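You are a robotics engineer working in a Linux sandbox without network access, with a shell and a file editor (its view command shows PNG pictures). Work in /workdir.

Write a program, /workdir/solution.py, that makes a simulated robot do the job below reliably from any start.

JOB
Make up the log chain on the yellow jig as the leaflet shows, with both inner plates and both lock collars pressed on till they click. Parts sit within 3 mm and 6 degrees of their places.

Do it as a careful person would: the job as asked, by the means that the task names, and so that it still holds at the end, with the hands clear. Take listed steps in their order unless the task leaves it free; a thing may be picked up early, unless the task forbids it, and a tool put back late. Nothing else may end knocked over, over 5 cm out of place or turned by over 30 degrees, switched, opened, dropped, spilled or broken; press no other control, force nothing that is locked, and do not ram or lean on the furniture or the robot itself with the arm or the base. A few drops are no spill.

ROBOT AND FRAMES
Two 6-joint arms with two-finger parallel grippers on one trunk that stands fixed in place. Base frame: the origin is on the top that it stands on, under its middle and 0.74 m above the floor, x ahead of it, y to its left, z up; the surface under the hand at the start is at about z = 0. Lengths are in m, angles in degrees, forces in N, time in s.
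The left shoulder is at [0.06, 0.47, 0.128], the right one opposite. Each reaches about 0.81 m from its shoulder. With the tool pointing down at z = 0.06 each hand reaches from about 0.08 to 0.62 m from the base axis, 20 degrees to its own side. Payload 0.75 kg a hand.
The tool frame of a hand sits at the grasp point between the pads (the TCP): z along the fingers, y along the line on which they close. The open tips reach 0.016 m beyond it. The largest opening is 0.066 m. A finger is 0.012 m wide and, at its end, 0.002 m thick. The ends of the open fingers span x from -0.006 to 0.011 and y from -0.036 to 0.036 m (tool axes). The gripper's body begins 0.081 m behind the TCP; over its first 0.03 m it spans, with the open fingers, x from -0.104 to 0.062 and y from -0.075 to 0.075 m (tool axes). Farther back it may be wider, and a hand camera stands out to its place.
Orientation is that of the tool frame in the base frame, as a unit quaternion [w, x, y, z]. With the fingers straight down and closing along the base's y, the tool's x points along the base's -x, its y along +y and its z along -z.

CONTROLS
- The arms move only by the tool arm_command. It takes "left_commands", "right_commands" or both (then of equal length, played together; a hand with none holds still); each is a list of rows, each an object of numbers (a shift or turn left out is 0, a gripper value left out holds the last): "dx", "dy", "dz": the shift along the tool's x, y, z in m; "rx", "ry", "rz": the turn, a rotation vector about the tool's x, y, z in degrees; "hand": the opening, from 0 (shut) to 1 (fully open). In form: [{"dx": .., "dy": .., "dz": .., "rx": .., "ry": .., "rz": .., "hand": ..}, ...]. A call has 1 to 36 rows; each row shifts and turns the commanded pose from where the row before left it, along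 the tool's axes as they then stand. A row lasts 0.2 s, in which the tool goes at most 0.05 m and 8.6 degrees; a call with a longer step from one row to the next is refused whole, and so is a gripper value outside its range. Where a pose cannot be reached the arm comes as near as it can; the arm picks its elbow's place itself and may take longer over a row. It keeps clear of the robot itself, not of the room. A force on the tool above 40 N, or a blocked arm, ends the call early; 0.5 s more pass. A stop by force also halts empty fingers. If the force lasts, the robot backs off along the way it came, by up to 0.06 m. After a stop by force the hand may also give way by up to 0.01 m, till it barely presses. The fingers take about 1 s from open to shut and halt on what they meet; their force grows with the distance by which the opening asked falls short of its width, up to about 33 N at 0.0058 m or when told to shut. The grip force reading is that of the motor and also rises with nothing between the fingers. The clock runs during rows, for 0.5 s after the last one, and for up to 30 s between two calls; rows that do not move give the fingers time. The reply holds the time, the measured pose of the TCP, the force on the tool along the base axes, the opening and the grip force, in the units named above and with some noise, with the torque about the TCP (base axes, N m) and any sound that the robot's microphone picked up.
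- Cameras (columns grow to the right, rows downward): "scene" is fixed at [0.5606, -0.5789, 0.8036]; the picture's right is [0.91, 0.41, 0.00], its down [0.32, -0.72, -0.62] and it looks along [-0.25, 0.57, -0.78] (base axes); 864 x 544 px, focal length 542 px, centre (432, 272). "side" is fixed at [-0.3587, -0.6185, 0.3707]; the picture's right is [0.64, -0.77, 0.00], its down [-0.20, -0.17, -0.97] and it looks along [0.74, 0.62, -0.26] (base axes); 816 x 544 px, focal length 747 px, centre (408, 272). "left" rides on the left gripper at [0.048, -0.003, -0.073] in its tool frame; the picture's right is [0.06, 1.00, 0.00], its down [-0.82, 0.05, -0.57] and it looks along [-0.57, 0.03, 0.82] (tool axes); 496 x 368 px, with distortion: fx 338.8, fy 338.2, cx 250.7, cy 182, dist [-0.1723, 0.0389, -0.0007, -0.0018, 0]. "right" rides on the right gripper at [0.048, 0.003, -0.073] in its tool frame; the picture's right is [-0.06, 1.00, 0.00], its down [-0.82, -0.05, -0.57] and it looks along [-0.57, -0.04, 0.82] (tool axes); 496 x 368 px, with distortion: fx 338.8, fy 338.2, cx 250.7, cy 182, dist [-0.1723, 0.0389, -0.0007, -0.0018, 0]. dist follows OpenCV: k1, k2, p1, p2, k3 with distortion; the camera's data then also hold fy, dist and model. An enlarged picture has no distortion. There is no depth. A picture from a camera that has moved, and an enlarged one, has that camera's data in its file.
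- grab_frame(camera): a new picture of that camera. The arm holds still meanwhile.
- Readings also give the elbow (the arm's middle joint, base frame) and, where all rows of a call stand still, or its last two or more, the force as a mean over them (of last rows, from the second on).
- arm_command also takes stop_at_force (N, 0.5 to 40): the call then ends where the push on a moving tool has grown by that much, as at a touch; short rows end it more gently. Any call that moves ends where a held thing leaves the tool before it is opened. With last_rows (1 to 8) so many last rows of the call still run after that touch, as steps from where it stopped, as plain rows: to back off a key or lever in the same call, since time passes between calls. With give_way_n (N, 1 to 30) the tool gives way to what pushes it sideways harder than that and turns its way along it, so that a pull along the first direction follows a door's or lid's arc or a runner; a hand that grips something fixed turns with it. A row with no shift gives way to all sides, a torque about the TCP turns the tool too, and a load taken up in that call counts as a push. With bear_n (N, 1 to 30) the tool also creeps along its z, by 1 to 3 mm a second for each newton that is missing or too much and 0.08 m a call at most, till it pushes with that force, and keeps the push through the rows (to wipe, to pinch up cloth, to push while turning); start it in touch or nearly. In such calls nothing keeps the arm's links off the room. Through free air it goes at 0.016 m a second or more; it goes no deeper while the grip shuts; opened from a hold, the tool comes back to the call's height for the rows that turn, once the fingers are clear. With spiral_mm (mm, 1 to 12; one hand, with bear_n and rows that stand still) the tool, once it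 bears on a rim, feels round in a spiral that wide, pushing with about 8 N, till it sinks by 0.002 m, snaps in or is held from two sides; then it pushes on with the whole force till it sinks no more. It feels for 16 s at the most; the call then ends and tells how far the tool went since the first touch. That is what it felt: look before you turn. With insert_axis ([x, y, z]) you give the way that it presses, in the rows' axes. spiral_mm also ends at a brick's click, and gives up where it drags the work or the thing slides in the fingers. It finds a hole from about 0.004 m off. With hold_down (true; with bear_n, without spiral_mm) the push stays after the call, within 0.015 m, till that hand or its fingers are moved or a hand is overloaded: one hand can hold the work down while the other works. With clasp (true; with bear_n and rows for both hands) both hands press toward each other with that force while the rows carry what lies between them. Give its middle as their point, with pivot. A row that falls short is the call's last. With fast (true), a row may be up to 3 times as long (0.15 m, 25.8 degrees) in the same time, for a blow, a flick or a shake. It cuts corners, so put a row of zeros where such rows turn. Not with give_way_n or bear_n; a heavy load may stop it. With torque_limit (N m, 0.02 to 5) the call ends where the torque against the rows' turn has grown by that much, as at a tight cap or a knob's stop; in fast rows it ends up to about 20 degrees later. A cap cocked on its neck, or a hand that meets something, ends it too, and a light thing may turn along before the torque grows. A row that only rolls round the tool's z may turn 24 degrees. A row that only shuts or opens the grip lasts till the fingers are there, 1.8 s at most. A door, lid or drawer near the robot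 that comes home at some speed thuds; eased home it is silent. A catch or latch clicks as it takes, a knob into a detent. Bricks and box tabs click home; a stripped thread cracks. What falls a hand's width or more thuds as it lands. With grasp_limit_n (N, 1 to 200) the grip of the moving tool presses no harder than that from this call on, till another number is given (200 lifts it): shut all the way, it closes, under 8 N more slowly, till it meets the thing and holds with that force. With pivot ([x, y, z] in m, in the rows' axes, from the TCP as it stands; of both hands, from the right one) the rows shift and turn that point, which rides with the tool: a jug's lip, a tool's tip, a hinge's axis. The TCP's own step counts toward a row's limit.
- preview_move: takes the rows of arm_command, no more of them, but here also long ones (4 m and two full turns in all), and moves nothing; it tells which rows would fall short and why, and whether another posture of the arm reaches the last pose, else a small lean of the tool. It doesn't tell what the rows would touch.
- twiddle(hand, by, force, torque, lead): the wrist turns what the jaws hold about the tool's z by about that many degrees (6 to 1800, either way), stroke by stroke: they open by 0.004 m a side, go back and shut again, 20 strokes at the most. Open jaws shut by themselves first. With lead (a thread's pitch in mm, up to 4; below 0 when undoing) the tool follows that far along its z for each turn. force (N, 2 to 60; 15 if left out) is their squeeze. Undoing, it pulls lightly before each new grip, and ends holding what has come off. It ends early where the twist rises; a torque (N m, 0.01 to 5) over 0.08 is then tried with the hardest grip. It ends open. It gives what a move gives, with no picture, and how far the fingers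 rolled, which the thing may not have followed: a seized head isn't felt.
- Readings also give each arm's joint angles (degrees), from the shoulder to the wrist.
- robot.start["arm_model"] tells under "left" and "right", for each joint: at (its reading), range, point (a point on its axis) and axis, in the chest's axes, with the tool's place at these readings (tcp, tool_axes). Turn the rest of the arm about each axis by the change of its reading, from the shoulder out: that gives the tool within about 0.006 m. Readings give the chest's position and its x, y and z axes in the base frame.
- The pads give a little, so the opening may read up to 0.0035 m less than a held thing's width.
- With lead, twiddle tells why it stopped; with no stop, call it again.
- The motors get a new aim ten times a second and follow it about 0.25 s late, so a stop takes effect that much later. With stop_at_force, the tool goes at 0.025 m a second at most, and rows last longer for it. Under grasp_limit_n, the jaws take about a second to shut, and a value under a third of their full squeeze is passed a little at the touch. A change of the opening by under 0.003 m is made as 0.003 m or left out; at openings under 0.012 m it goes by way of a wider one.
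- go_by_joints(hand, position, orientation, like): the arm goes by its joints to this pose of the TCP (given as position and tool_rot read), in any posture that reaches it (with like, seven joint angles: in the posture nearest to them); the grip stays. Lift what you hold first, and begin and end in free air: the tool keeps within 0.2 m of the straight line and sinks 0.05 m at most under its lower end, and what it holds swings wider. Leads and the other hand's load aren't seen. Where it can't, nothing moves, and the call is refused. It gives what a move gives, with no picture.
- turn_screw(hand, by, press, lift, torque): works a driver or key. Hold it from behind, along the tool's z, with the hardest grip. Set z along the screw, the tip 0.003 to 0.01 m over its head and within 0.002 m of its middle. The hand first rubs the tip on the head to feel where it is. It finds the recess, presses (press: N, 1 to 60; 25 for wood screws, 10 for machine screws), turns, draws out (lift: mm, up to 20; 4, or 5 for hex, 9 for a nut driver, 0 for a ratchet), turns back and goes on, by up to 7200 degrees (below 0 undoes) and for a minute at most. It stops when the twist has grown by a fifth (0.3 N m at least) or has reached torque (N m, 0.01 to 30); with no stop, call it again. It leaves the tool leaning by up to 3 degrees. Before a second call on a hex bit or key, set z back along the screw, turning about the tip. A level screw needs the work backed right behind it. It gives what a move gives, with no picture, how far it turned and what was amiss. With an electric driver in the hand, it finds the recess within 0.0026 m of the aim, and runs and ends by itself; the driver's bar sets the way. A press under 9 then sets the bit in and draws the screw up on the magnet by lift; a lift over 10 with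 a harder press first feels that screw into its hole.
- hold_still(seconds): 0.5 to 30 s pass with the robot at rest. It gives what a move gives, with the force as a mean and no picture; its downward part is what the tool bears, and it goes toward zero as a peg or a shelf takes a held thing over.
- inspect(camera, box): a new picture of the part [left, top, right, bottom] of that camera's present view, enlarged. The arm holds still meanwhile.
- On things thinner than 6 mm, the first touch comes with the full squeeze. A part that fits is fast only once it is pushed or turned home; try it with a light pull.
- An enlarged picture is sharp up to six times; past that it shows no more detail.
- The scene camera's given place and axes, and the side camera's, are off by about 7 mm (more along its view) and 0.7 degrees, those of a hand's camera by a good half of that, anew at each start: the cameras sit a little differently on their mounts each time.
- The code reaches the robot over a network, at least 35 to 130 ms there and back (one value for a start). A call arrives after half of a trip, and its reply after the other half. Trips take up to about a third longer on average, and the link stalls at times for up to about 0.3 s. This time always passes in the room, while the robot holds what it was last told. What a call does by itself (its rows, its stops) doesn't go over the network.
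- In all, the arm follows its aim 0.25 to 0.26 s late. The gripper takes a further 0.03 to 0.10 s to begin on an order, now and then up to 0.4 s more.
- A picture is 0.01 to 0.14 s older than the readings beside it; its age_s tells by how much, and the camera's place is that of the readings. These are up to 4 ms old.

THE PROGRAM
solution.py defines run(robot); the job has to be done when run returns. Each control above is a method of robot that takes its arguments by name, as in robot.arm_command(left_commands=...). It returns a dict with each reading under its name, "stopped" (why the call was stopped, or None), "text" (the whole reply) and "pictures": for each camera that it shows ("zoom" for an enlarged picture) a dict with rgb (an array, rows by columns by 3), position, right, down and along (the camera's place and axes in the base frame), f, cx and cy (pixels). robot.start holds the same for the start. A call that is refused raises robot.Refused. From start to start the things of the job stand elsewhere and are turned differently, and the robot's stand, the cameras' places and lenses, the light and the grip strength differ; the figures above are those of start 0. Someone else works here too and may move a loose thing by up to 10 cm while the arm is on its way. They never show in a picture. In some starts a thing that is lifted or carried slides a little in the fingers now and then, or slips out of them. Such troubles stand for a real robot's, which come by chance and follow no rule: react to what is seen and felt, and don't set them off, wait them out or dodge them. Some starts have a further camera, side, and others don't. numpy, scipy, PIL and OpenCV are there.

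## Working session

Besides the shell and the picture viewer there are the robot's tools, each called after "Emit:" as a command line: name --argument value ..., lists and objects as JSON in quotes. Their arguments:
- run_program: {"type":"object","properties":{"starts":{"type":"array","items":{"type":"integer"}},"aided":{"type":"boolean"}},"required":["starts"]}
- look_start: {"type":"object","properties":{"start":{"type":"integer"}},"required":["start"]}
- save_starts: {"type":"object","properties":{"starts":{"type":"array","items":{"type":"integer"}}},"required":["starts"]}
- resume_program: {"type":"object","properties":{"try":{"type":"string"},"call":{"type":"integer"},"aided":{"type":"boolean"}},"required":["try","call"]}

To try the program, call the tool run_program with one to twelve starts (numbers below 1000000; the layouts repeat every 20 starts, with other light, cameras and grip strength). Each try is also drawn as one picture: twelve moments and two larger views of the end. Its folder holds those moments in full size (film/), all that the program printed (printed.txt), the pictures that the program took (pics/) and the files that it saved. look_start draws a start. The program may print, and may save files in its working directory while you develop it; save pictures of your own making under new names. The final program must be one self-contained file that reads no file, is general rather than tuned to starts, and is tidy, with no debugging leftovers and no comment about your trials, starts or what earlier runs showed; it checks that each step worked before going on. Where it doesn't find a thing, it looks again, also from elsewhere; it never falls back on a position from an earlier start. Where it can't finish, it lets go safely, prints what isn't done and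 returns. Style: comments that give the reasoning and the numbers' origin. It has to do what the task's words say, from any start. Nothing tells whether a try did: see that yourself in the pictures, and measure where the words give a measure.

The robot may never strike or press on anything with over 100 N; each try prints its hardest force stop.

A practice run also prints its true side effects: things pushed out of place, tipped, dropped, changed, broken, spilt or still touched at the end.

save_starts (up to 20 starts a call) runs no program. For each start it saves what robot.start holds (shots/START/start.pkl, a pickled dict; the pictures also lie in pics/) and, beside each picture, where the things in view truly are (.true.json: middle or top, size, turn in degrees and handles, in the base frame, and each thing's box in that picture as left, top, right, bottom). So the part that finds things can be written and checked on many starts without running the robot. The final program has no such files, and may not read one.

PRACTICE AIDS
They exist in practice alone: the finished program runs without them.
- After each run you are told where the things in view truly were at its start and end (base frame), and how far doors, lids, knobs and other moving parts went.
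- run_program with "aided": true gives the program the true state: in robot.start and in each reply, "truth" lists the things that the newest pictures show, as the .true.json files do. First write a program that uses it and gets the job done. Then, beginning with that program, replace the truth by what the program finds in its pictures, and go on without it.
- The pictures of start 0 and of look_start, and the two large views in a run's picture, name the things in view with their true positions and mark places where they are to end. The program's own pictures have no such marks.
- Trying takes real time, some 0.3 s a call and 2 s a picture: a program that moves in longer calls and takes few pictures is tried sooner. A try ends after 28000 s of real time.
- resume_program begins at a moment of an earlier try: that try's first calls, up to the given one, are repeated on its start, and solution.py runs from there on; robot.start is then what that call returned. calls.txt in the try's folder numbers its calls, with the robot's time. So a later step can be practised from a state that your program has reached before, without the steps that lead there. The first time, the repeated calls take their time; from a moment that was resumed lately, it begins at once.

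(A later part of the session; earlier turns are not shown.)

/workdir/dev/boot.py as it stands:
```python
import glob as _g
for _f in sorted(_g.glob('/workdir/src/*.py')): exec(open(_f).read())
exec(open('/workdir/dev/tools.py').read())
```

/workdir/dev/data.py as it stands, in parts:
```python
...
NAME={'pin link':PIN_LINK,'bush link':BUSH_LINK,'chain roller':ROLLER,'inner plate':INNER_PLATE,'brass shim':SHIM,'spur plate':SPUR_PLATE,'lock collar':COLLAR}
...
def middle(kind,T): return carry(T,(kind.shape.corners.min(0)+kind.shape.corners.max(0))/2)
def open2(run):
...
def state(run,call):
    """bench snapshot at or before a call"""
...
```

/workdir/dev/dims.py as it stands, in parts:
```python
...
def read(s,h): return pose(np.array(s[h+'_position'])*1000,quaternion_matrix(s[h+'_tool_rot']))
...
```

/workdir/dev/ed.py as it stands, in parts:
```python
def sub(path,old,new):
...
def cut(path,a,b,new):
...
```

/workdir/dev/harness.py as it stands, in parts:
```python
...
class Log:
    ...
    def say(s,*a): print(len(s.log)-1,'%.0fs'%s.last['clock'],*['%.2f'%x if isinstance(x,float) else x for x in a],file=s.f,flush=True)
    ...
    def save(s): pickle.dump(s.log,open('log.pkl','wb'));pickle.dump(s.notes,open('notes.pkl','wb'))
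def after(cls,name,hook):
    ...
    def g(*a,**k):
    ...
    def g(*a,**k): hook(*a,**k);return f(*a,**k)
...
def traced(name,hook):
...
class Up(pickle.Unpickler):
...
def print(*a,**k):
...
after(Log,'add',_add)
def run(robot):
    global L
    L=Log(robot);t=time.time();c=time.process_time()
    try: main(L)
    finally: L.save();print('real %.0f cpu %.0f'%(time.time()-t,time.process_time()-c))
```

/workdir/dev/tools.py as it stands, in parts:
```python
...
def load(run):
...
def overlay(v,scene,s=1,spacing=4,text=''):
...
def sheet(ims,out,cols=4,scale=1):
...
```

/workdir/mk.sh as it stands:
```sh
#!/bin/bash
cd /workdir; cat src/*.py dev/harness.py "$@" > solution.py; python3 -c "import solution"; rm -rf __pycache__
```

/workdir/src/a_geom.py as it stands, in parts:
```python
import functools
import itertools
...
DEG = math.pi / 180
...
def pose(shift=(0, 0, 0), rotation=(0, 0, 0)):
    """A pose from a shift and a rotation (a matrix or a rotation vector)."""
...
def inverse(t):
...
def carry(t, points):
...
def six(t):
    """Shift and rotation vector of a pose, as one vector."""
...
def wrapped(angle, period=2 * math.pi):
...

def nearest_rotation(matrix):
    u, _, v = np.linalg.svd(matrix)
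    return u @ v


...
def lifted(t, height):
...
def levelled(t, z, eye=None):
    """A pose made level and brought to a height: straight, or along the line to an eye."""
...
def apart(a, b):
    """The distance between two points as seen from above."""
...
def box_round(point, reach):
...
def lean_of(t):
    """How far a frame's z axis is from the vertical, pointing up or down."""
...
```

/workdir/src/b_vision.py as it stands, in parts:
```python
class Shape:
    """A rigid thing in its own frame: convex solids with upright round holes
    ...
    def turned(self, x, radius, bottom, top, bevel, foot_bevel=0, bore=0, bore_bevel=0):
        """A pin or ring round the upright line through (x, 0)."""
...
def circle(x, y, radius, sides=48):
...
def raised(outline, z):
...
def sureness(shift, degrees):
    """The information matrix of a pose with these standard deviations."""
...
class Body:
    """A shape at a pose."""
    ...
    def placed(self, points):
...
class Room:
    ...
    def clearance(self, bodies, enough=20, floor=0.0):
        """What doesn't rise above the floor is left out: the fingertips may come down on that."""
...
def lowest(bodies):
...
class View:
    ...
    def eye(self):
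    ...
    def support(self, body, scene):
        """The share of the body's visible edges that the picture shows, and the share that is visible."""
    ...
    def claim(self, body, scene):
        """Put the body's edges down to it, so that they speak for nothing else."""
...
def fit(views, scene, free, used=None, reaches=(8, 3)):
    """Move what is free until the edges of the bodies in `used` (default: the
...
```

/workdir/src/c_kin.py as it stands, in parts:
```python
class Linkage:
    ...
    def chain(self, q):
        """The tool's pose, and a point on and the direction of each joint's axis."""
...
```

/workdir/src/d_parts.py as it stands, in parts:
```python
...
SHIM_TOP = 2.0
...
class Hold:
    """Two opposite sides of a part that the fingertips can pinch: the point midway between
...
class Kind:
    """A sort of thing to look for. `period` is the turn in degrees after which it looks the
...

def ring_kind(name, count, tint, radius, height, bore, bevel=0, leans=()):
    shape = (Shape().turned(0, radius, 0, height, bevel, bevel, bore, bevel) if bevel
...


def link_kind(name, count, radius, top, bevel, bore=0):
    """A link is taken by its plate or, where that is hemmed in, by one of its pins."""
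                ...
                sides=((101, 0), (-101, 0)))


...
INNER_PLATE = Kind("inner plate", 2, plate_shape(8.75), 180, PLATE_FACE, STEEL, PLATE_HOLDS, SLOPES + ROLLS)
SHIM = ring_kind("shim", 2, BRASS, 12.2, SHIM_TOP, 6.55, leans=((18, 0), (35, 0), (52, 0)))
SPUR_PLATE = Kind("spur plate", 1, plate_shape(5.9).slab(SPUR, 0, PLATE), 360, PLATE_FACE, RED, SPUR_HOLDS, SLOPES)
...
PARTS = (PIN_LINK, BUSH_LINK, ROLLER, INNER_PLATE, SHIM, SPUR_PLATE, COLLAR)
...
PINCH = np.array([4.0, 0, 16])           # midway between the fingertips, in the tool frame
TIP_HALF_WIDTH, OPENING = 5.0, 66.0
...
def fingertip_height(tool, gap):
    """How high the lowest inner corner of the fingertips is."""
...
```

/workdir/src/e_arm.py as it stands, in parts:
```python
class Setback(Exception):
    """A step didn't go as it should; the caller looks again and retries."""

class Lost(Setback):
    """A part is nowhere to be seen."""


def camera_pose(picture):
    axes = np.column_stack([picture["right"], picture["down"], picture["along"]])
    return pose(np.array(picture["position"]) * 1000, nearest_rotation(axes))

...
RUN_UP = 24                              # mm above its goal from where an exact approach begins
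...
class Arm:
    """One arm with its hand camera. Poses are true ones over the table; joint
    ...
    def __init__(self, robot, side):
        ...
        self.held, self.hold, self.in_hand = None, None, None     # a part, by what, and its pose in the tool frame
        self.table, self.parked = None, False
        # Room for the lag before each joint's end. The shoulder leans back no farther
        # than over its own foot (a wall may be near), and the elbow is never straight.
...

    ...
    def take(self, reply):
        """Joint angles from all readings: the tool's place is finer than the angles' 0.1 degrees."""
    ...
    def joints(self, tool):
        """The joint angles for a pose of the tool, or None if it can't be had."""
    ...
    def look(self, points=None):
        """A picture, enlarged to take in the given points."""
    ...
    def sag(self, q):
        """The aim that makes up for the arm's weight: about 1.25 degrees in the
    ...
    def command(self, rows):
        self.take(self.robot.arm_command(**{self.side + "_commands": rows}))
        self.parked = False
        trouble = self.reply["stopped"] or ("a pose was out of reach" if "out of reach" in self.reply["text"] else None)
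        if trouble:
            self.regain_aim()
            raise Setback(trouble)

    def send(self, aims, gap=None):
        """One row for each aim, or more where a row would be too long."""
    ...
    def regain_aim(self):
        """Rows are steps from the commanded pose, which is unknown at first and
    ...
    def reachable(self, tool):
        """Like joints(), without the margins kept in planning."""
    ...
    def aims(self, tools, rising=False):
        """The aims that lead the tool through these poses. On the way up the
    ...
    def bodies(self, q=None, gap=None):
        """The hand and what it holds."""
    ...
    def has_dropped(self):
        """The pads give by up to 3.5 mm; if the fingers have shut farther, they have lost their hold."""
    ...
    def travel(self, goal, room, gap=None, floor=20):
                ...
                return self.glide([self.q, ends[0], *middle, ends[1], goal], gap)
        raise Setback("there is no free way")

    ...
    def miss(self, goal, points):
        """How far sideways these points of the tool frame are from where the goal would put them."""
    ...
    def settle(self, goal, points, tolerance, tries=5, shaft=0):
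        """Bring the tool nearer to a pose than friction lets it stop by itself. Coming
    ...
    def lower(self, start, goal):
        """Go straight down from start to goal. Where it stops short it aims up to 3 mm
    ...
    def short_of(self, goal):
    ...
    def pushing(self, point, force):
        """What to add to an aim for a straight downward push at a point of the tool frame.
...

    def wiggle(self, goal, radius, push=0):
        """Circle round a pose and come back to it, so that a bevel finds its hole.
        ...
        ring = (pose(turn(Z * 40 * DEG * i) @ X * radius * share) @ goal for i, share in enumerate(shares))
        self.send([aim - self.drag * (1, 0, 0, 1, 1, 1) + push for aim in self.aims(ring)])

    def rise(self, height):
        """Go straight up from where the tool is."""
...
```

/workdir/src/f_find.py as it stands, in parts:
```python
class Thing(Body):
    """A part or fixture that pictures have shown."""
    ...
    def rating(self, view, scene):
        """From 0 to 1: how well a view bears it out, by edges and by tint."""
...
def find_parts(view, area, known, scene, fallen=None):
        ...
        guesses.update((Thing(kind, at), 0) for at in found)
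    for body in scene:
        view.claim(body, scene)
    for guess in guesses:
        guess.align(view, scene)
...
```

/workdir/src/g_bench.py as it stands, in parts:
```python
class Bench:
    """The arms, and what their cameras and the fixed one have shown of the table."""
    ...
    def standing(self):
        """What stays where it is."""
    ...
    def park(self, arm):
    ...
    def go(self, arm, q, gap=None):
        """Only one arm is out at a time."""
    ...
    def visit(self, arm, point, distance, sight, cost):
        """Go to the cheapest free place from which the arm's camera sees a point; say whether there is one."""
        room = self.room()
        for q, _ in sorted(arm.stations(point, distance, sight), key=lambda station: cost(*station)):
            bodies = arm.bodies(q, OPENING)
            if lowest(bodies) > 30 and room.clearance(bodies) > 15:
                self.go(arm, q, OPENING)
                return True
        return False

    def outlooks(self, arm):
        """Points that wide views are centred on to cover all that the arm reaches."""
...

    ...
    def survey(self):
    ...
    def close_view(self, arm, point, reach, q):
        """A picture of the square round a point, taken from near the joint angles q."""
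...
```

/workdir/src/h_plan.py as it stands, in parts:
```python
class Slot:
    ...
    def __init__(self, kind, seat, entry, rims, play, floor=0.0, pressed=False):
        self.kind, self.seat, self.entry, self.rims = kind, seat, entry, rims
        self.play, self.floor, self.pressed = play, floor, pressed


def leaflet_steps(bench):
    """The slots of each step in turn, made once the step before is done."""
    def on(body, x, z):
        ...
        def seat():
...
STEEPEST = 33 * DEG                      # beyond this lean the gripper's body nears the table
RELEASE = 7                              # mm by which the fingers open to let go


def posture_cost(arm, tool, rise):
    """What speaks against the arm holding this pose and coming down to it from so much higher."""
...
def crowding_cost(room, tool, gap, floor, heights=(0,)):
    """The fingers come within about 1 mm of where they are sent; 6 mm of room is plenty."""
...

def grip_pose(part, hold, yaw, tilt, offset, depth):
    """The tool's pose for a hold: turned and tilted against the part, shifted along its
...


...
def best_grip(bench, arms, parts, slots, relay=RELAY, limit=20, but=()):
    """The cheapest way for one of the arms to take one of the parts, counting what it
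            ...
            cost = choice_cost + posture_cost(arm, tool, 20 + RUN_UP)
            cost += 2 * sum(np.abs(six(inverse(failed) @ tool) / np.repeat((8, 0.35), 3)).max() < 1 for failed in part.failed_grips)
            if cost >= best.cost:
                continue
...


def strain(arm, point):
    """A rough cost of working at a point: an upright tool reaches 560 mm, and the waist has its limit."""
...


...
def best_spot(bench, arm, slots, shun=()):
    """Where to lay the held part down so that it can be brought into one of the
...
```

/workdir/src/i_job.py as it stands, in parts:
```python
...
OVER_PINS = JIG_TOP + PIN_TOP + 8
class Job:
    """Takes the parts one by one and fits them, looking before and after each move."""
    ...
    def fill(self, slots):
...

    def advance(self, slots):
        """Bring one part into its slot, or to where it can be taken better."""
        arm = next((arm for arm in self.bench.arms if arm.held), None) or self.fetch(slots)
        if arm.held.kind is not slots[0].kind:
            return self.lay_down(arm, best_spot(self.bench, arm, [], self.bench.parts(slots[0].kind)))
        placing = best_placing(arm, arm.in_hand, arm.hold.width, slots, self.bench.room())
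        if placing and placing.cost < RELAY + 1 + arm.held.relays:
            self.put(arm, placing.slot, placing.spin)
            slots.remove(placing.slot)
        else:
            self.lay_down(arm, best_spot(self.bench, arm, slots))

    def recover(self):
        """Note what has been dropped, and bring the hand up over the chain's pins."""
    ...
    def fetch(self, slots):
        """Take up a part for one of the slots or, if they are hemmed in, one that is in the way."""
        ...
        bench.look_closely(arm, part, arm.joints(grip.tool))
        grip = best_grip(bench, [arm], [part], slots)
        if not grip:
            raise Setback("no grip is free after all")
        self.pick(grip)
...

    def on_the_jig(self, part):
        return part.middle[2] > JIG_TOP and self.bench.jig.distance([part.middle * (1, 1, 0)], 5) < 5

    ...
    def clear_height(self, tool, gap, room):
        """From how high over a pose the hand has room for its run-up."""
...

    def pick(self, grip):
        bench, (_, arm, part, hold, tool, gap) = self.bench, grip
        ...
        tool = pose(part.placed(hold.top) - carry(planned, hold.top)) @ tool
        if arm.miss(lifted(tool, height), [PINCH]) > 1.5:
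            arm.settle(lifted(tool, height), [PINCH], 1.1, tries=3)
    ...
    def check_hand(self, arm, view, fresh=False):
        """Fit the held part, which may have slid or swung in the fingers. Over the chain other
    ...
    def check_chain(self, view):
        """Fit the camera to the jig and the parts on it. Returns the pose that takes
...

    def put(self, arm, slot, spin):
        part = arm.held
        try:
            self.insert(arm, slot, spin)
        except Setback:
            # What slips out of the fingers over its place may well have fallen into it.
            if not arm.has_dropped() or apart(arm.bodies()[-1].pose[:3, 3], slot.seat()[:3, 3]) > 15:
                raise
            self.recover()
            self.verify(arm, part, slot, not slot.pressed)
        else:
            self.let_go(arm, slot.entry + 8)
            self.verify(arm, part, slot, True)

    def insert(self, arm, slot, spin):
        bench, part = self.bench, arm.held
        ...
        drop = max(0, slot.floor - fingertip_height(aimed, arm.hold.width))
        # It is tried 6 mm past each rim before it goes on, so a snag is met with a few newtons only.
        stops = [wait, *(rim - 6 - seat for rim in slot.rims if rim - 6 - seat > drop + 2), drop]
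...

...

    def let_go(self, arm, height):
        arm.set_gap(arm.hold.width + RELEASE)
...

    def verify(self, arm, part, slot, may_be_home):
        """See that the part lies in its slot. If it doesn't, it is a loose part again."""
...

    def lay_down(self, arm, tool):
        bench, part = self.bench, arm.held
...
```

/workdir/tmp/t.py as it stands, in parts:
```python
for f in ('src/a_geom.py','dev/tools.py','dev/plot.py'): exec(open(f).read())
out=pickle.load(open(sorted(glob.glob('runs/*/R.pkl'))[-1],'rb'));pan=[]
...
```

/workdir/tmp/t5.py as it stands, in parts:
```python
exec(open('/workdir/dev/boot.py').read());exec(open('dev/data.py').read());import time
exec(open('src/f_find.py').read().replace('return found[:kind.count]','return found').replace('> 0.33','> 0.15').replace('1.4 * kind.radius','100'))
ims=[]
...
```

View /workdir/tmp/a.png

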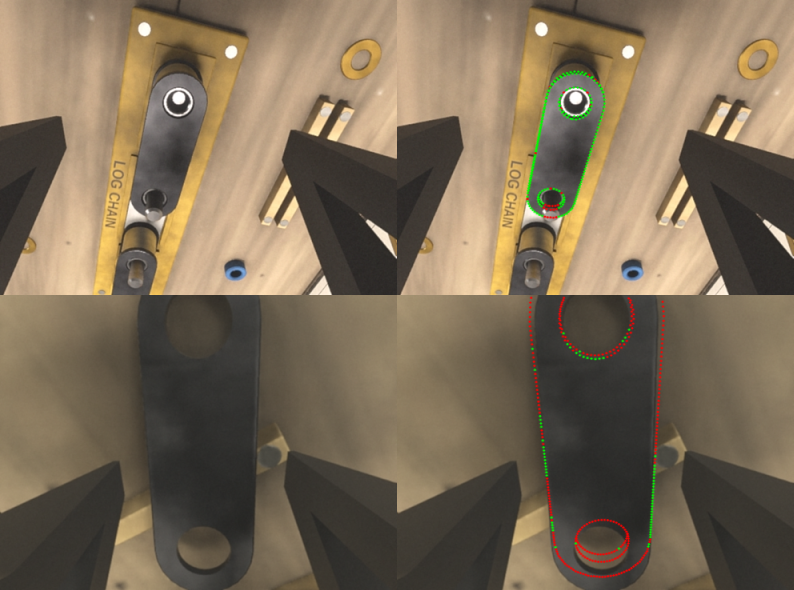

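```bash
cd /workdir; cat > tmp/d2.py <<'E'
exec(open('/workdir/dev/boot.py').read());exec(open('dev/data.py').read())
import re
K={k.name:k for k in PARTS}
for run in sorted(glob.glob('runs/017_start*')):
    log,notes,V,jig=open2(run)
    for c,v in V.items():
        if c<85 or any(n[0]==c and n[1] in('loose','chain','held') for n in notes): continue
        n=[n for n in notes if n[1]=='loose' and n[0]<=c][-1]
        B=state(run,c-1);P=carry(v.blinds[0].pose,PINCH)
        parts=[Thing(K[q[0]],q[1]) for q in n[2]];p=min(parts,key=lambda p:apart(p.middle,P));sc=B.standing()+parts
        planned=p.pose
        fit([view:=v], sc, {p: sureness([2, 2, 0.5], [0.5, 0.5, 2])}, [p], (16, 8, 4));s1=v.support(p,sc)[0];t=p.pose
        best=0
        for sw in (0,9,-9):
            p.pose=planned@pose(rotation=Y*sw*DEG);fit([v],sc,{p:sureness(3,5)},[p],(24,12,6,4));s=v.support(p,sc)[0]
            if s>best+0.03: best,f=s,p.pose
        p.pose=f
        T=[t for t in log[c][2].get('truth',[]) if NAME.get(t['name']) is p.kind];T=min(T,key=lambda t:apart(np.array(t['centre'])*1000,p.middle)) if T else None
        if best>s1+0.06 or s1<0.5 or lean_of(planned)>DEG: print(run[-6:],c,p.kind.name,'%.2f %.2f'%(s1,best),'z %.1f->%.1f lean %.0f->%.0f'%(carry(planned,p.kind.centre)[2],p.middle[2],lean_of(planned)/DEG,lean_of(f)/DEG),T and (T['centre'][2],T['tilt']))
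E
OPENBLAS_NUM_THREADS=1 python3 tmp/d2.py; python3 - <<'E'
import pickle
log=pickle.load(open('/workdir/runs/017_start0/log.pkl','rb'))
print(log[321][2].keys()); print(log[321][2]['text'][:300]); print(log[321][2].get('heard'))
E
```

```text
start0 380 shim 0.43 0.55 z 1.0->3.1 lean 0->5 (0.001, 0)
start0 404 shim 0.43 0.51 z 1.0->3.9 lean 0->5 (0.001, 0)
start1 86 pin link 0.08 0.09 z 28.5->29.8 lean 0->6 (0.029, 0)
start2 358 shim 0.42 0.49 z 1.0->3.3 lean 0->6 (0.001, 0)
start2 384 shim 0.39 0.45 z 1.0->1.1 lean 0->8 (0.001, 0)
start2 395 shim 0.33 0.45 z 1.0->1.6 lean 0->8 (0.001, 0)
start2 407 shim 0.43 0.45 z 1.0->1.0 lean 0->3 (0.001, 0)
start6 206 roller 0.04 0.04 z 13.5->15.7 lean 0->2 (0.013, 0)
start6 239 roller 0.78 0.78 z 12.9->12.7 lean 2->0 (0.013, 0)
start6 363 inner plate 0.29 0.76 z 14.0->12.6 lean 0->12 (0.012, 13)
start6 376 inner plate 0.38 0.76 z 14.0->12.5 lean 0->12 (0.012, 13)
start6 443 shim 0.46 0.57 z 1.0->3.6 lean 0->6 (0.001, 0)
start6 466 shim 0.44 0.54 z 2.1->3.5 lean 5->6 (0.001, 0)
dict_keys(['stopped', 'text', 'clock', 'left_position', 'left_tool_rot', 'left_force', 'left_wrist_torque', 'left_gripper_width', 'left_grasp_force', 'left_joint angles', 'left_elbow', 'right_position', 'right_tool_rot', 'right_force', 'right_wrist_torque', 'right_gripper_width', 'right_grasp_force', 'right_joint angles', 'right_elbow', "right joints allow a turn about the tool's z of", 'chest position', 'chest axes', 'heard', 'truth', 'pictures'])
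clock: 525.1
left_position: [0.3325, 0.4688, 0.2118]
left_tool_rot: [0.004, -0.003, 1.0, -0.001]
left_force: [-0.4, -0.5, 0.6]
left_wrist_torque: [0.0, 0.01, 0.01]
left_gripper_width: 0.066
left_grasp_force: 0.1
left_joint angles: [0.2, -16.6, 0.0, 110.6, 0.1, 85.5, 0.5]
left_elbow: [0.0322, 0.4701,
snap
```

```bash
cd /workdir; cat > tmp/d3.py <<'E'
exec(open('/workdir/dev/boot.py').read());exec(open('dev/data.py').read())
K={k.name:k for k in PARTS};ims=[]
for run,c in (('runs/017_start0',380),('runs/017_start2',395),('runs/017_start6',443)):
    log,notes,V,jig=open2(run);v=V[c]
    n=[n for n in notes if n[1]=='loose' and n[0]<=c][-1]
    P=carry(v.blinds[0].pose,PINCH)
    parts=[Thing(K[q[0]],q[1]) for q in n[2]];p=min(parts,key=lambda p:apart(p.middle,P));sc=parts
    fit([v], sc, {p: sureness([2, 2, 0.5], [0.5, 0.5, 2])}, [p], (16, 8, 4))
    ims.append(overlay(v,[p],1,9))
sheet(ims,'tmp/a.png',3,1)
E
OPENBLAS_NUM_THREADS=1 python3 tmp/d3.py
```

```text
(no output)
```

View /workdir/tmp/a.png

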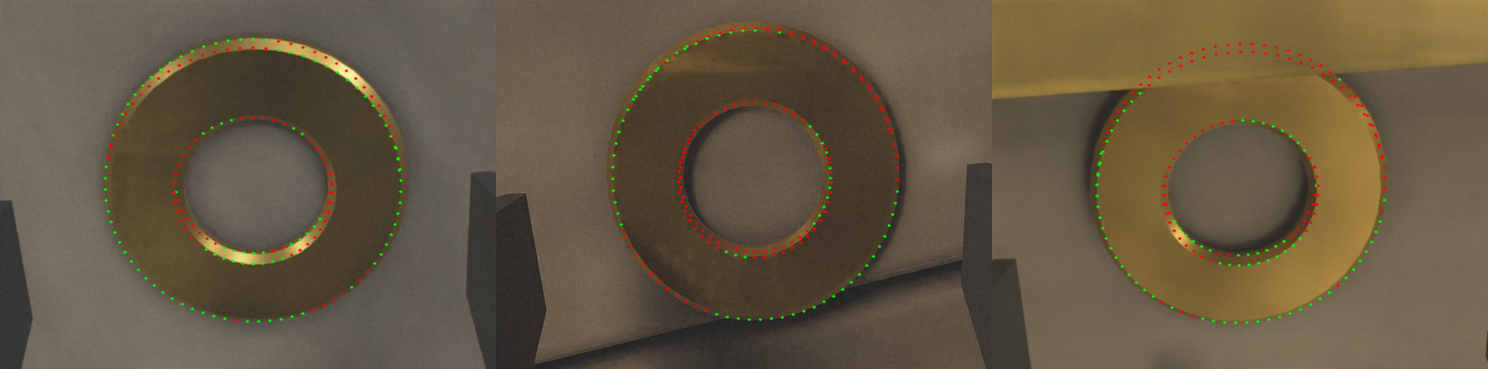

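```bash
cd /workdir; sed -n 1,96p src/b_vision.py; cat > tmp/d4.py <<'E'
exec(open('/workdir/dev/boot.py').read());exec(open('dev/data.py').read())
K={k.name:k for k in PARTS};items=[]
for run,cs in (('runs/017_start0',(380,404)),('runs/017_start2',(358,384,395,407)),('runs/017_start6',(443,466))):
    log,notes,V,jig=open2(run)
    for c in cs:
        v=V[c];n=[n for n in notes if n[1]=='loose' and n[0]<=c][-1];P=carry(v.blinds[0].pose,PINCH)
        p=min([Thing(K[q[0]],q[1]) for q in n[2]],key=lambda p:apart(p.middle,P));fit([v],[p],{p:sureness([2,2,.5],[.5,.5,2])},[p],(16,8,4));items.append((v,p.pose,jig))
    del log,V
def score(r,b,bo,h):
    S=Shape().turned(0,r,0,h,b,b,bo,b);out=[]
    for v,at,jig in items:
        p=Body(S,at);fit([v],[p,jig],{p:sureness([2,2,1],[1,1,2])},[p],(12,8,4));out.append((v.support(p,[jig])[0],p.pose[2,3]))
    return np.array(out)
x=[12.5,.4,6.25,2];best=score(*x)[:,0].mean();print(x,best)
for it in range(3):
    for i in range(4):
        for d in (.1,-.1):
            while True:
                y=list(x);y[i]=round(y[i]+d,2);s=score(*y)[:,0].mean()
                if s>best: best,x=s,y
                else: break
print(x,best,score(*x).T)
E
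OPENBLAS_NUM_THREADS=1 python3 tmp/d4.py
```

```text
class Shape:
    """A rigid thing in its own frame: convex solids with upright round holes
    (to tell what hides what) and the edges that a picture shows of it."""

    def __init__(self):
        self.solids, self.tubes = [], []
        self.points, self.tangents = np.empty((0, 3)), np.empty((0, 3))
        self.corners = np.empty((0, 3))

    def solid(self, corners, holes=()):
        planes = np.unique(ConvexHull(corners).equations.round(4), axis=0)
        middle = corners.mean(axis=0)
        self.solids.append((planes, holes, corners, middle, np.linalg.norm(corners - middle, axis=1).max()))
        self.corners = np.vstack([self.corners, corners])
        self.reach = np.linalg.norm(self.corners, axis=1).max()
        return self

    def edge(self, line):
        """Sample a polyline about every mm; short ones more densely."""
        line = np.asarray(line, float)
        steps = np.diff(line, axis=0)
        run = np.r_[0, np.cumsum(np.linalg.norm(steps, axis=1))]
        count = max(round(run[-1]), min(48, round(3 * run[-1])))
        at = (np.arange(count) + 0.5) / count * run[-1]
        i = np.searchsorted(run, at) - 1
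        self.points = np.vstack([self.points, line[i] + unit(steps[i]) * (at - run[i])[:, None]])
        self.tangents = np.vstack([self.tangents, unit(steps[i])])
        return self

    def loop(self, outline, z):
        return self.edge(raised(np.vstack([outline, outline[:1]]), z))

    def slab(self, outline, bottom, top, holes=()):
        self.solid(np.vstack([raised(outline, bottom), raised(outline, top)]), holes)
        for z in (bottom, top):
            self.loop(outline, z)
            for x, y, radius in holes:
                self.loop(circle(x, y, radius), z)
        return self

    def turned(self, x, radius, bottom, top, bevel, foot_bevel=0, bore=0, bore_bevel=0):
        """A pin or ring round the upright line through (x, 0)."""
        rims = [(radius, bottom + foot_bevel), (radius, top - bevel), (radius - bevel, top)]
        self.solid(np.vstack([raised(circle(x, 0, r, 20), z) for r, z in rims]), [(x, 0, bore)] if bore else ())
        if bore:
            rims += [(bore + bore_bevel, top), (bore, top - bore_bevel), (bore, bottom + bore_bevel)]
        for r, z in rims:
            self.loop(circle(x, 0, r), z)
        self.tubes.append((x, radius, bottom + foot_bevel, top - bevel))
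        return self

    def cloud(self):
        """Points over the shape, for judging clearance: corners, edges and the flanks of round pieces."""
        flanks = [raised(circle(x, 0, radius, 8), z) for x, radius, bottom, top in self.tubes
                  for z in np.arange(bottom, top, 6)]
        points = np.vstack([self.corners, self.points, *flanks])
        return points[np.unique((points // 3).astype(int), axis=0, return_index=True)[1]]

    def edges_from(self, eye):
        """Edge points and tangents, with the flanks of round pieces as seen from the eye."""
        points, tangents = [self.points], [self.tangents]
        for x, radius, bottom, top in self.tubes:
            away = eye[:2] - (x, 0)
            spread = math.acos(min(1, radius / max(np.linalg.norm(away), 1e-6)))
            heights = np.linspace(bottom, top, 26)[1:-1] if top - bottom > 5 else np.empty(0)
            for angle in (heading(away) - spread, heading(away) + spread):
                points.append(np.outer(heights, Z) + (x + radius * math.cos(angle), radius * math.sin(angle), 0))
                tangents.append(np.tile(Z, (len(heights), 1)))
        return np.vstack(points), np.vstack(tangents)

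    def hides(self, points, eye, margin=-0.08):
        """Which of the lines from the points to the eye pass through the shape.
        The solids are taken a hair smaller, so that none hides its own edges."""
        hidden = np.zeros(len(points), bool)
        rays = eye - points
        for planes, holes, _, middle, radius in self.solids:
            share = np.clip(np.sum((middle - points) * rays, axis=1) / np.sum(rays * rays, axis=1), 0, 1)
            near = np.flatnonzero(~hidden & (np.linalg.norm(points + share[:, None] * rays - middle, axis=1)
                                             < radius + max(margin, 0)))
            if not len(near):
                continue
            height = points[near] @ planes[:, :3].T + planes[:, 3] - margin
            slope = rays[near] @ planes[:, :3].T
            slope[np.abs(slope) < 1e-9] = 1e-9
            crossing = -height / slope
            enter = np.maximum(np.where(slope < 0, crossing, 0).max(axis=1), 0)
            leave = np.minimum(np.where(slope > 0, crossing, 1).min(axis=1), 1)
            hit = enter < leave
            for x, y, bore in holes:
                ends = [np.linalg.norm(points[near, :2] + t[:, None] * rays[near, :2] - (x, y), axis=1)
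                        for t in (enter, leave)]
                hit &= np.maximum(*ends) > bore - margin
            hidden[near[hit]] = True
        return hidden

[12.5, 0.4, 6.25, 2] 0.437244218436195
[12.7, 0.6, 6.05, 2.0] 0.7278156189413686 [[ 0.68  0.76  0.7   0.71  0.72  0.71  0.82  0.73]
 [-1.57 -0.65 -1.59 -1.78 -1.57 -1.75 -1.43 -1.51]]
```

```bash
cd /workdir; cat dev/ed.py; cat > tmp/e1.py <<'E'
exec(open('/workdir/dev/ed.py').read())
D='src/d_parts.py'
cut(D,'def ring_kind(','def link_kind(','''def ring_kind(name, count, tint, radius, height, bore, bevel, leans=()):
    return Kind(name, count, Shape().turned(0, radius, 0, height, bevel, bevel, bore, bevel), 0,
                raised(circle(0, 0, (radius + bore) / 2, 16), height), tint,
                [Hold(Z * height, 2 * radius, height, is_round=True)], leans, () if leans else ((90, 0),))


''')
sub(D,'BRASS, 12.2, SHIM_TOP, 6.55, leans','BRASS, 12.5, SHIM_TOP, 6, 0.6, leans')
F='src/f_find.py'
sub(F,'''    for body in scene:
        view.claim(body, scene)
''','''    for body in scene:
        view.claim(body, scene + known)
''')
A='src/e_arm.py'
sub(A,'''class Lost(Setback):
    """A part is nowhere to be seen."""
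''','''class Lost(Setback):
    """A part is nowhere to be seen."""


class Blocked(Setback):
    """There is no free way to a pose."""
''')
sub(A,'raise Setback("there is no free way")','raise Blocked("there is no free way")')
sub(A,'''        self.table, self.parked = None, False
''','''        self.table, self.parked, self.clicked = None, False, False
''')
sub(A,'''        self.take(self.robot.arm_command(**{self.side + "_commands": rows}))
        self.parked = False
''','''        try:
            self.take(self.robot.arm_command(**{self.side + "_commands": rows}))
        except self.robot.Refused as refusal:
            self.regain_aim()
            raise Setback(f"a move was refused: {refusal}")
        self.parked = False
        self.clicked |= any(sound in str(self.reply.get("heard")) for sound in ("snap", "click"))
''')
sub(A,'''    def wiggle(self, goal, radius, push=0):''','''    def press(self, goal):
        """Push down ever harder until a click is heard. The reading grows by up to 5 N a step
        and the controller stops the arm at 40 N, so the last step begins under 34 N."""
        aim = self.aims([goal])[0]
        for force in range(9, 40, 3):
            if not self.clicked and self.force[2] < 34:
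                self.send([aim + self.pushing(PINCH, force)])

    def wiggle(self, goal, radius, push=0):''')
sub(A,'''        self.send([aim - self.drag * (1, 0, 0, 1, 1, 1) + push for aim in self.aims(ring)])''','''        self.send([aim - self.drag * (1, 0, 0, 1, 1, 1) + self.pushing(PINCH, push) for aim in self.aims(ring)])''')
G='src/g_bench.py'
cut(G,'''        room = self.room()
        for q, _ in sorted(arm.stations''','    def outlooks','''        room = self.room()
        stations = ((q, arm.bodies(q, OPENING)) for q, _ in sorted(arm.stations(point, distance, sight), key=lambda station: cost(*station)))
        for q in itertools.islice((q for q, bodies in stations if lowest(bodies) > 30 and room.clearance(bodies) > 15), 3):
            with contextlib.suppress(Blocked):
                self.go(arm, q, OPENING)
                return True
        return False

''')
sub('src/a_geom.py','import functools','import contextlib\nimport functools')
H='src/h_plan.py'
sub(H,'''        self.play, self.floor, self.pressed = play, floor, pressed
''','''        self.play, self.floor, self.pressed = play, floor, pressed
        self.unpressed, self.failed_presses = None, []     # the part while it waits for its click
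''')
sub(H,'''def strain(arm, point):''','''def best_press(bench, slot):
    """The arm, and its tool's pose, that best set both fingertips on the part in a slot."""
    part, room = slot.unpressed, bench.room(bench.chain)
    top = Hold(Z * part.shape.corners[:, 2].max(), PRESSING_GAP, 0)
    seated, options = Body(part.shape, slot.seat()), []
    for arm, yaw, tilt in itertools.product(bench.arms, range(0, 360, 15), (0, -10, 10, -20, 20)):
        tool = grip_pose(seated, top, yaw, tilt, 0, -CATCH)
        cost = posture_cost(arm, tool, 30 + RUN_UP) + 2 * tried_before(tool, slot.failed_presses)
        if cost < math.inf:
            options.append((cost + crowding_cost(room, tool, PRESSING_GAP, 0), arm, tool))
    cost, arm, tool = min(options, key=lambda option: option[0], default=(math.inf, None, None))
    if cost == math.inf:
        raise Setback("no hand can get at it to press")
    return arm, tool


def strain(arm, point):''')
sub(H,'''            cost += 2 * sum(np.abs(six(inverse(failed) @ tool) / np.repeat((8, 0.35), 3)).max() < 1 for failed in part.failed_grips)
''','''            cost += 2 * tried_before(tool, part.failed_grips)
''')
sub(H,'''def grip_pose(part''','''def tried_before(tool, failures):
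    """How many of these poses lie within 8 mm and 20 degrees of one."""
    return sum(np.abs(six(inverse(failed) @ tool) / np.repeat((8, 20 * DEG), 3)).max() < 1 for failed in failures)


def grip_pose(part''')
sub(H,'''RELEASE = 7                              # mm by which the fingers open to let go
''','''RELEASE = 7                              # mm by which the fingers open to let go
CATCH = 1.0                              # mm above its seat at which a push fit holds a part till it clicks
PRESSING_GAP = 14                        # the fingertips stand on a collar's face, on either side of its pin
''')
J='src/i_job.py'
cut(J,'''    def advance(self, slots):''','''        if arm.held.kind is not''','''    def advance(self, slots):
        """Press a part home, bring one into its slot, or lay one where it can be taken better."""
        for slot in slots:
            if slot.unpressed:
                self.press(slot)
                return slots.remove(slot)
        arm = next((arm for arm in self.bench.arms if arm.held), None) or self.fetch(slots)
''')
sub(J,'''            self.put(arm, placing.slot, placing.spin)
            slots.remove(placing.slot)
''','''            self.put(arm, placing.slot, placing.spin)
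            if not placing.slot.unpressed:
                slots.remove(placing.slot)
''')
cut(J,'''        grip = best_grip(bench, [arm], [part], slots)
        if not grip:
            raise Setback("no grip is free after all")''','    def on_the_jig','''        for _ in range(2):
            grip = best_grip(bench, [arm], [part], slots)
            if not grip:
                raise Setback("no grip is free after all")
            height = self.clear_height(grip.tool, grip.gap, bench.room())
            bench.go(arm, arm.reachable(lifted(grip.tool, height + RUN_UP / 2)), grip.gap)
            arm.settle(lifted(grip.tool, height), [PINCH], 1.1, tries=3)
            if (tool := self.last_look(grip)) is not None:
                self.pick(grip._replace(tool=tool), height)
                return arm
        raise Setback("it looks different each time")

''')
cut(J,'''    def pick(self, grip):''','''        if arm.miss(lifted(tool, height), [PINCH]) > 1.5:''','''    def last_look(self, grip):
        """See the part between the open fingers, as it may have been moved meanwhile. Returns the grip's
        corrected pose, or None if this nearer view shows it leaning otherwise and a new grip is needed."""
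        bench, part = self.bench, grip.part
        view, planned, scene = grip.arm.look(part.placed(part.shape.corners)), part.pose, bench.standing() + bench.loose
        fit([view], scene, {part: sureness([2, 2, 0.5], [0.5, 0.5, 2])}, [part], (16, 8, 4))
        shifted, support = part.pose, view.support(part, scene)[0]
        for slope in (0, 9, -9) if support < 0.55 else ():
            part.pose = planned @ pose(rotation=Y * slope * DEG)
            fit([view], scene, {part: sureness(3, 5)}, [part], (24, 12, 6, 4))
            if view.support(part, scene)[0] > max(support + 0.2, 0.5):
                return None
        part.pose = shifted
        if support < 0.3:
            bench.loose.remove(part)
            raise Setback("it isn't between the fingers")
        return pose(part.placed(grip.hold.top) - carry(planned, grip.hold.top)) @ grip.tool

    def pick(self, grip, height):
        bench, (_, arm, part, hold, tool, gap) = self.bench, grip
''')
cut(J,'''    def put(self, arm, slot, spin):''','''    def insert(''','''    def put(self, arm, slot, spin):
        part, arm.clicked = arm.held, False
        try:
            self.insert(arm, slot, spin)
            self.let_go(arm, slot.entry + 8)
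        except Setback:
            # What slips out of the fingers over its place may well have fallen into it.
            if not arm.has_dropped() or apart(arm.bodies()[-1].pose[:3, 3], slot.seat()[:3, 3]) > 15:
                raise
            self.recover()
        waits = slot.pressed and not arm.clicked
        self.verify(arm, part, lifted(slot.seat(), CATCH * waits))
        slot.unpressed = part if waits else None

''')
cut(J,'''        # It is tried 6 mm past each rim''','''    def let_go(''','''        # It is tried 5 mm past each rim before it goes on, so a snag is met with a few newtons only.
        height = wait
        for rim in slot.rims:
            if rim - 5 - seat > drop + 2:
                start, height = height, rim - 5 - seat
                if self.work_down(arm, lifted(aimed, start), lifted(aimed, height), 1) and part.kind.period:
                    # A long part gives way by swinging in the fingers, so only a picture tells if it is on.
                    self.check_hand(arm, arm.look(arm.bodies()[-1].placed(part.shape.corners)))
                    if arm.bodies()[-1].placed(holes)[:, 2].max() > rim - 3:
                        raise Setback("one end has caught on a rim")
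        # On a rim it would stand 4 mm high, at a push fit's catch 1 mm.
        self.work_down(arm, lifted(aimed, height), lifted(aimed, drop), 2.5)

    def work_down(self, arm, start, goal, slack):
        """Lower the part, and wiggle it if it stops more than `slack` short. Returns whether it did."""
        snagged = arm.lower(start, goal) > slack
        for radius in (3, 4.5):
            if arm.short_of(goal) > slack:
                arm.wiggle(goal, radius)
        if arm.short_of(goal) > slack:
            raise Setback(f"it stops {arm.short_of(goal):.0f} mm short")
        return snagged

    def press(self, slot):
        """Push a part home with the fingertips on its top: held by its sides, it would slide
        in the fingers at about the force that the click takes (20 N)."""
        bench, part = self.bench, slot.unpressed
        if len(slot.failed_presses) >= 3:
            bench.chain.remove(part)
            bench.loose.append(part)
            slot.unpressed, slot.failed_presses = None, []
            raise Setback("it has to be put on anew")
        arm, planned = best_press(bench, slot)
        slot.failed_presses.append(planned)
        height, in_slot = max(6, OVER_PINS - fingertip_height(planned, PRESSING_GAP)), inverse(slot.seat()) @ planned
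        bench.go(arm, arm.reachable(lifted(planned, height + RUN_UP / 2)), PRESSING_GAP)
        arm.settle(lifted(planned, height), [PINCH], 1, tries=1)
        goal = self.check_chain(arm.look(box_round(part.middle, part.kind.radius + 22))) @ slot.seat() @ in_slot
        arm.settle(lifted(goal, 6), [PINCH], 0.8, shaft=height - 6)
        arm.clicked = False
        arm.lower(lifted(goal, 6), goal)
        arm.press(goal)
        if not arm.clicked:
            # One hole may be resting on its bush's rim.
            arm.wiggle(goal, 3, 6)
            arm.press(goal)
        arm.rise(height + 6)
        if not arm.clicked:
            raise Setback("it doesn't click")
        part.pose = levelled(part.pose, slot.seat()[2, 3])

''')
cut(J,'''    def verify(self''','''    def lay_down''','''    def verify(self, arm, part, place):
        """See that the part lies in its place. If it doesn't, it is a loose part again."""
        bench = self.bench
        self.last_seen[part.kind] = place[:3, 3]
        part.pose = place
        bench.loose.append(part)
        view = bench.close_view(arm, part.middle, part.kind.radius + 35, arm.q)
        view.blinds.append(part)
        self.check_chain(view)
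        view.blinds.pop()
        best, found = 0.35, None
        for height in (0, 5, 10, 18, 26):
            part.pose = lifted(place, height)
            fit([view], bench.standing(), {part: sureness([1, 1, 2], [3, 3, 2])}, [part], (12, 6, 4))
            if (rating := part.rating(view, bench.standing())) > best + 0.05:
                best, found = rating, part.pose
        self.verdict = best, six(inverse(place) @ (part.pose if found is None else found))
        if found is None:
            bench.loose.remove(part)
            raise Setback("it isn't in its place")
        part.pose = found
        # One picture tells the height to about 2 mm; what has caught on a rim lies 4 mm high or more.
        off = six(inverse(place) @ found)
        if off[2] > 3 or np.any(np.abs(off) > (3, 3, 5, 5 * DEG, 5 * DEG, 6 * DEG if part.kind.period else math.inf)):
            raise Setback("it hasn't gone home")
        part.pose = levelled(found, place[2, 3], view.eye)
        bench.loose.remove(part)
        bench.chain.append(part)

''')
s=open(J).read().rstrip('\n')+'''

    def withdraw(self):
        """Lay down whatever is still held and draw both hands back."""
        for arm in self.bench.arms:
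            for _ in range(3):
                try:
                    self.recover()
                    if arm.held:
                        self.lay_down(arm, best_spot(self.bench, arm, []))
                    self.bench.park(arm)
                    break
                except Setback as trouble:
                    print(f"{arm.side} hand: {trouble}")


def run(robot):
    bench = Bench(robot)
    job, undone = Job(bench), list(PARTS)
    try:
        bench.survey()
        for slots in leaflet_steps(bench):
            job.fill(slots)
            undone.pop(0)
    except (Setback, robot.Refused) as trouble:
        print(f"Giving up: {trouble}. Not done: {', '.join(kind.name for kind in undone)}.")
    job.withdraw()
    if not undone:
        print("The chain is made up; both inner plates and both collars have clicked.")


'''
open(J,'w').write(s)
E
python3 tmp/e1.py; grep -n "wrapped" src/*.py
cat > tmp/e2.py <<'E'
exec(open('/workdir/dev/ed.py').read())
H='dev/harness.py'
cut(H,'def run(robot):','@@@','') if False else None
s=open(H).read();s=s[:s.index('def run(robot):')]
s+='''traced('best_press',lambda r,t,*a:L.say('press with',r[0].side,'lean',round(lean_of(r[1])/DEG)))
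after(Arm,'press',lambda r,a,g:L.say(' pressed',a.clicked,'at',a.tool()[:3,3]-g[:3,3],'F',a.force))
after(Job,'last_look',lambda r,j,g:L.say(' last look',None if r is None else r[:3,3]-g.tool[:3,3]))
_run=run
RESUME=None
def resumed(L):
    B=Up(open(RESUME,'rb')).load();J=Job(B)
    for a in B.arms: a.clicked=False
    try:
        for slots in leaflet_steps(B): J.fill([s for s in slots if not any(p.kind is s.kind and apart(p.pose[:3,3],s.seat()[:3,3])<10 for p in B.chain)])
    except Setback as e: print('gave up',e)
    J.withdraw()
def run(robot):
    global L
    L=Log(robot);t=time.time();c=time.process_time()
    try: (resumed if RESUME else _run)(L)
    except Exception as e: L.say(traceback.format_exc());print('CRASH',repr(e))
    L.save();print('real %.0f cpu %.0f'%(time.time()-t,time.process_time()-c))
'''
open(H,'w').write(s)
E
python3 tmp/e2.py; echo "RESUME='/workdir/runs/017_start0/state_446.pkl'" > tmp/r.py; ./mk.sh tmp/r.py; sed -n '440,450p' runs/017_start0/calls.txt | cut -c1-150
```

```text
def sub(path,old,new):
    path='/workdir/'+path;s=open(path).read(); assert s.count(old)==1,(path,old,s.count(old)); open(path,'w').write(s.replace(old,new))
def cut(path,a,b,new):
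    path='/workdir/'+path;s=open(path).read(); assert s.count(a)==1,(a,s.count(a));i=s.index(a);j=s.index(b,i) if b else len(s); open(path,'w').write(s[:i]+new+s[j:])
src/a_geom.py:62:def wrapped(angle, period=2 * math.pi):
440 712.3 s arm_command
441 713.1 s arm_command
442 714.8 s arm_command
443 716.3 s arm_command
444 718.1 s arm_command
445 719.7 s arm_command
446 719.7 s inspect
447 723.4 s arm_command
448 723.4 s inspect
449 725.4 s arm_command
450 727.5 s arm_command
```

```bash
cd /workdir; python3 - <<'E'
exec(open('/workdir/dev/ed.py').read())
cut('src/a_geom.py','def wrapped(','def nearest_rotation','')
E
cat > tmp/d5.py <<'E'
exec(open('/workdir/dev/boot.py').read());exec(open('dev/data.py').read())
import time
for run,c in (('runs/017_start0',330),('runs/017_start2',352),('runs/017_start6',358)):
    B=state(run,c);J=Job(B)
    for a in B.arms: a.clicked=False
    steps=leaflet_steps(B)
    for i in range(4): slots=next(steps)
    part=B.chain[-1];slot=min(slots,key=lambda s:apart(s.seat()[:3,3],part.middle));slot.unpressed=part
    t=time.time();arm,tool=best_press(B,slot);print(arm.side,carry(tool,PINCH),part.middle,lean_of(tool)/DEG,arm.joints(tool)/DEG,time.time()-t)
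    def send(self,aims,gap=None):
        aims=list(aims);self.aim=aims[-1];self.q=self.aim-self.sag(self.aim)-self.drag;self.force=np.zeros(3)
        if gap is not None:self.gap=gap
    Arm.send=send;Arm.look=lambda s,p=None:None;Job.check_chain=lambda s,v:np.eye(4)
    try: J.press(slot)
    except Setback as e: print(e)
    J.withdraw()
E
OPENBLAS_NUM_THREADS=1 python3 tmp/d5.py; ./mk.sh
```

```text
right [353.24 -88.02  52.3 ] [352.9  -87.49  49.3 ] 1.2074182697257333e-06 [52.12 40.08 68.06  0.7  71.01  6.15] 0.0712742805480957
it doesn't click
left [340.83  23.89  52.3 ] [340.61  23.87  49.3 ] 0.0 [-55.06  48.37  53.68  -1.49  77.28  -5.91] 0.04280233383178711
it doesn't click
right [299.25 -26.38  52.3 ] [298.96 -26.1   49.3 ] 0.0 [60.29 43.02 63.54  0.05 73.   -2.36] 0.046350955963134766
it doesn't click
```

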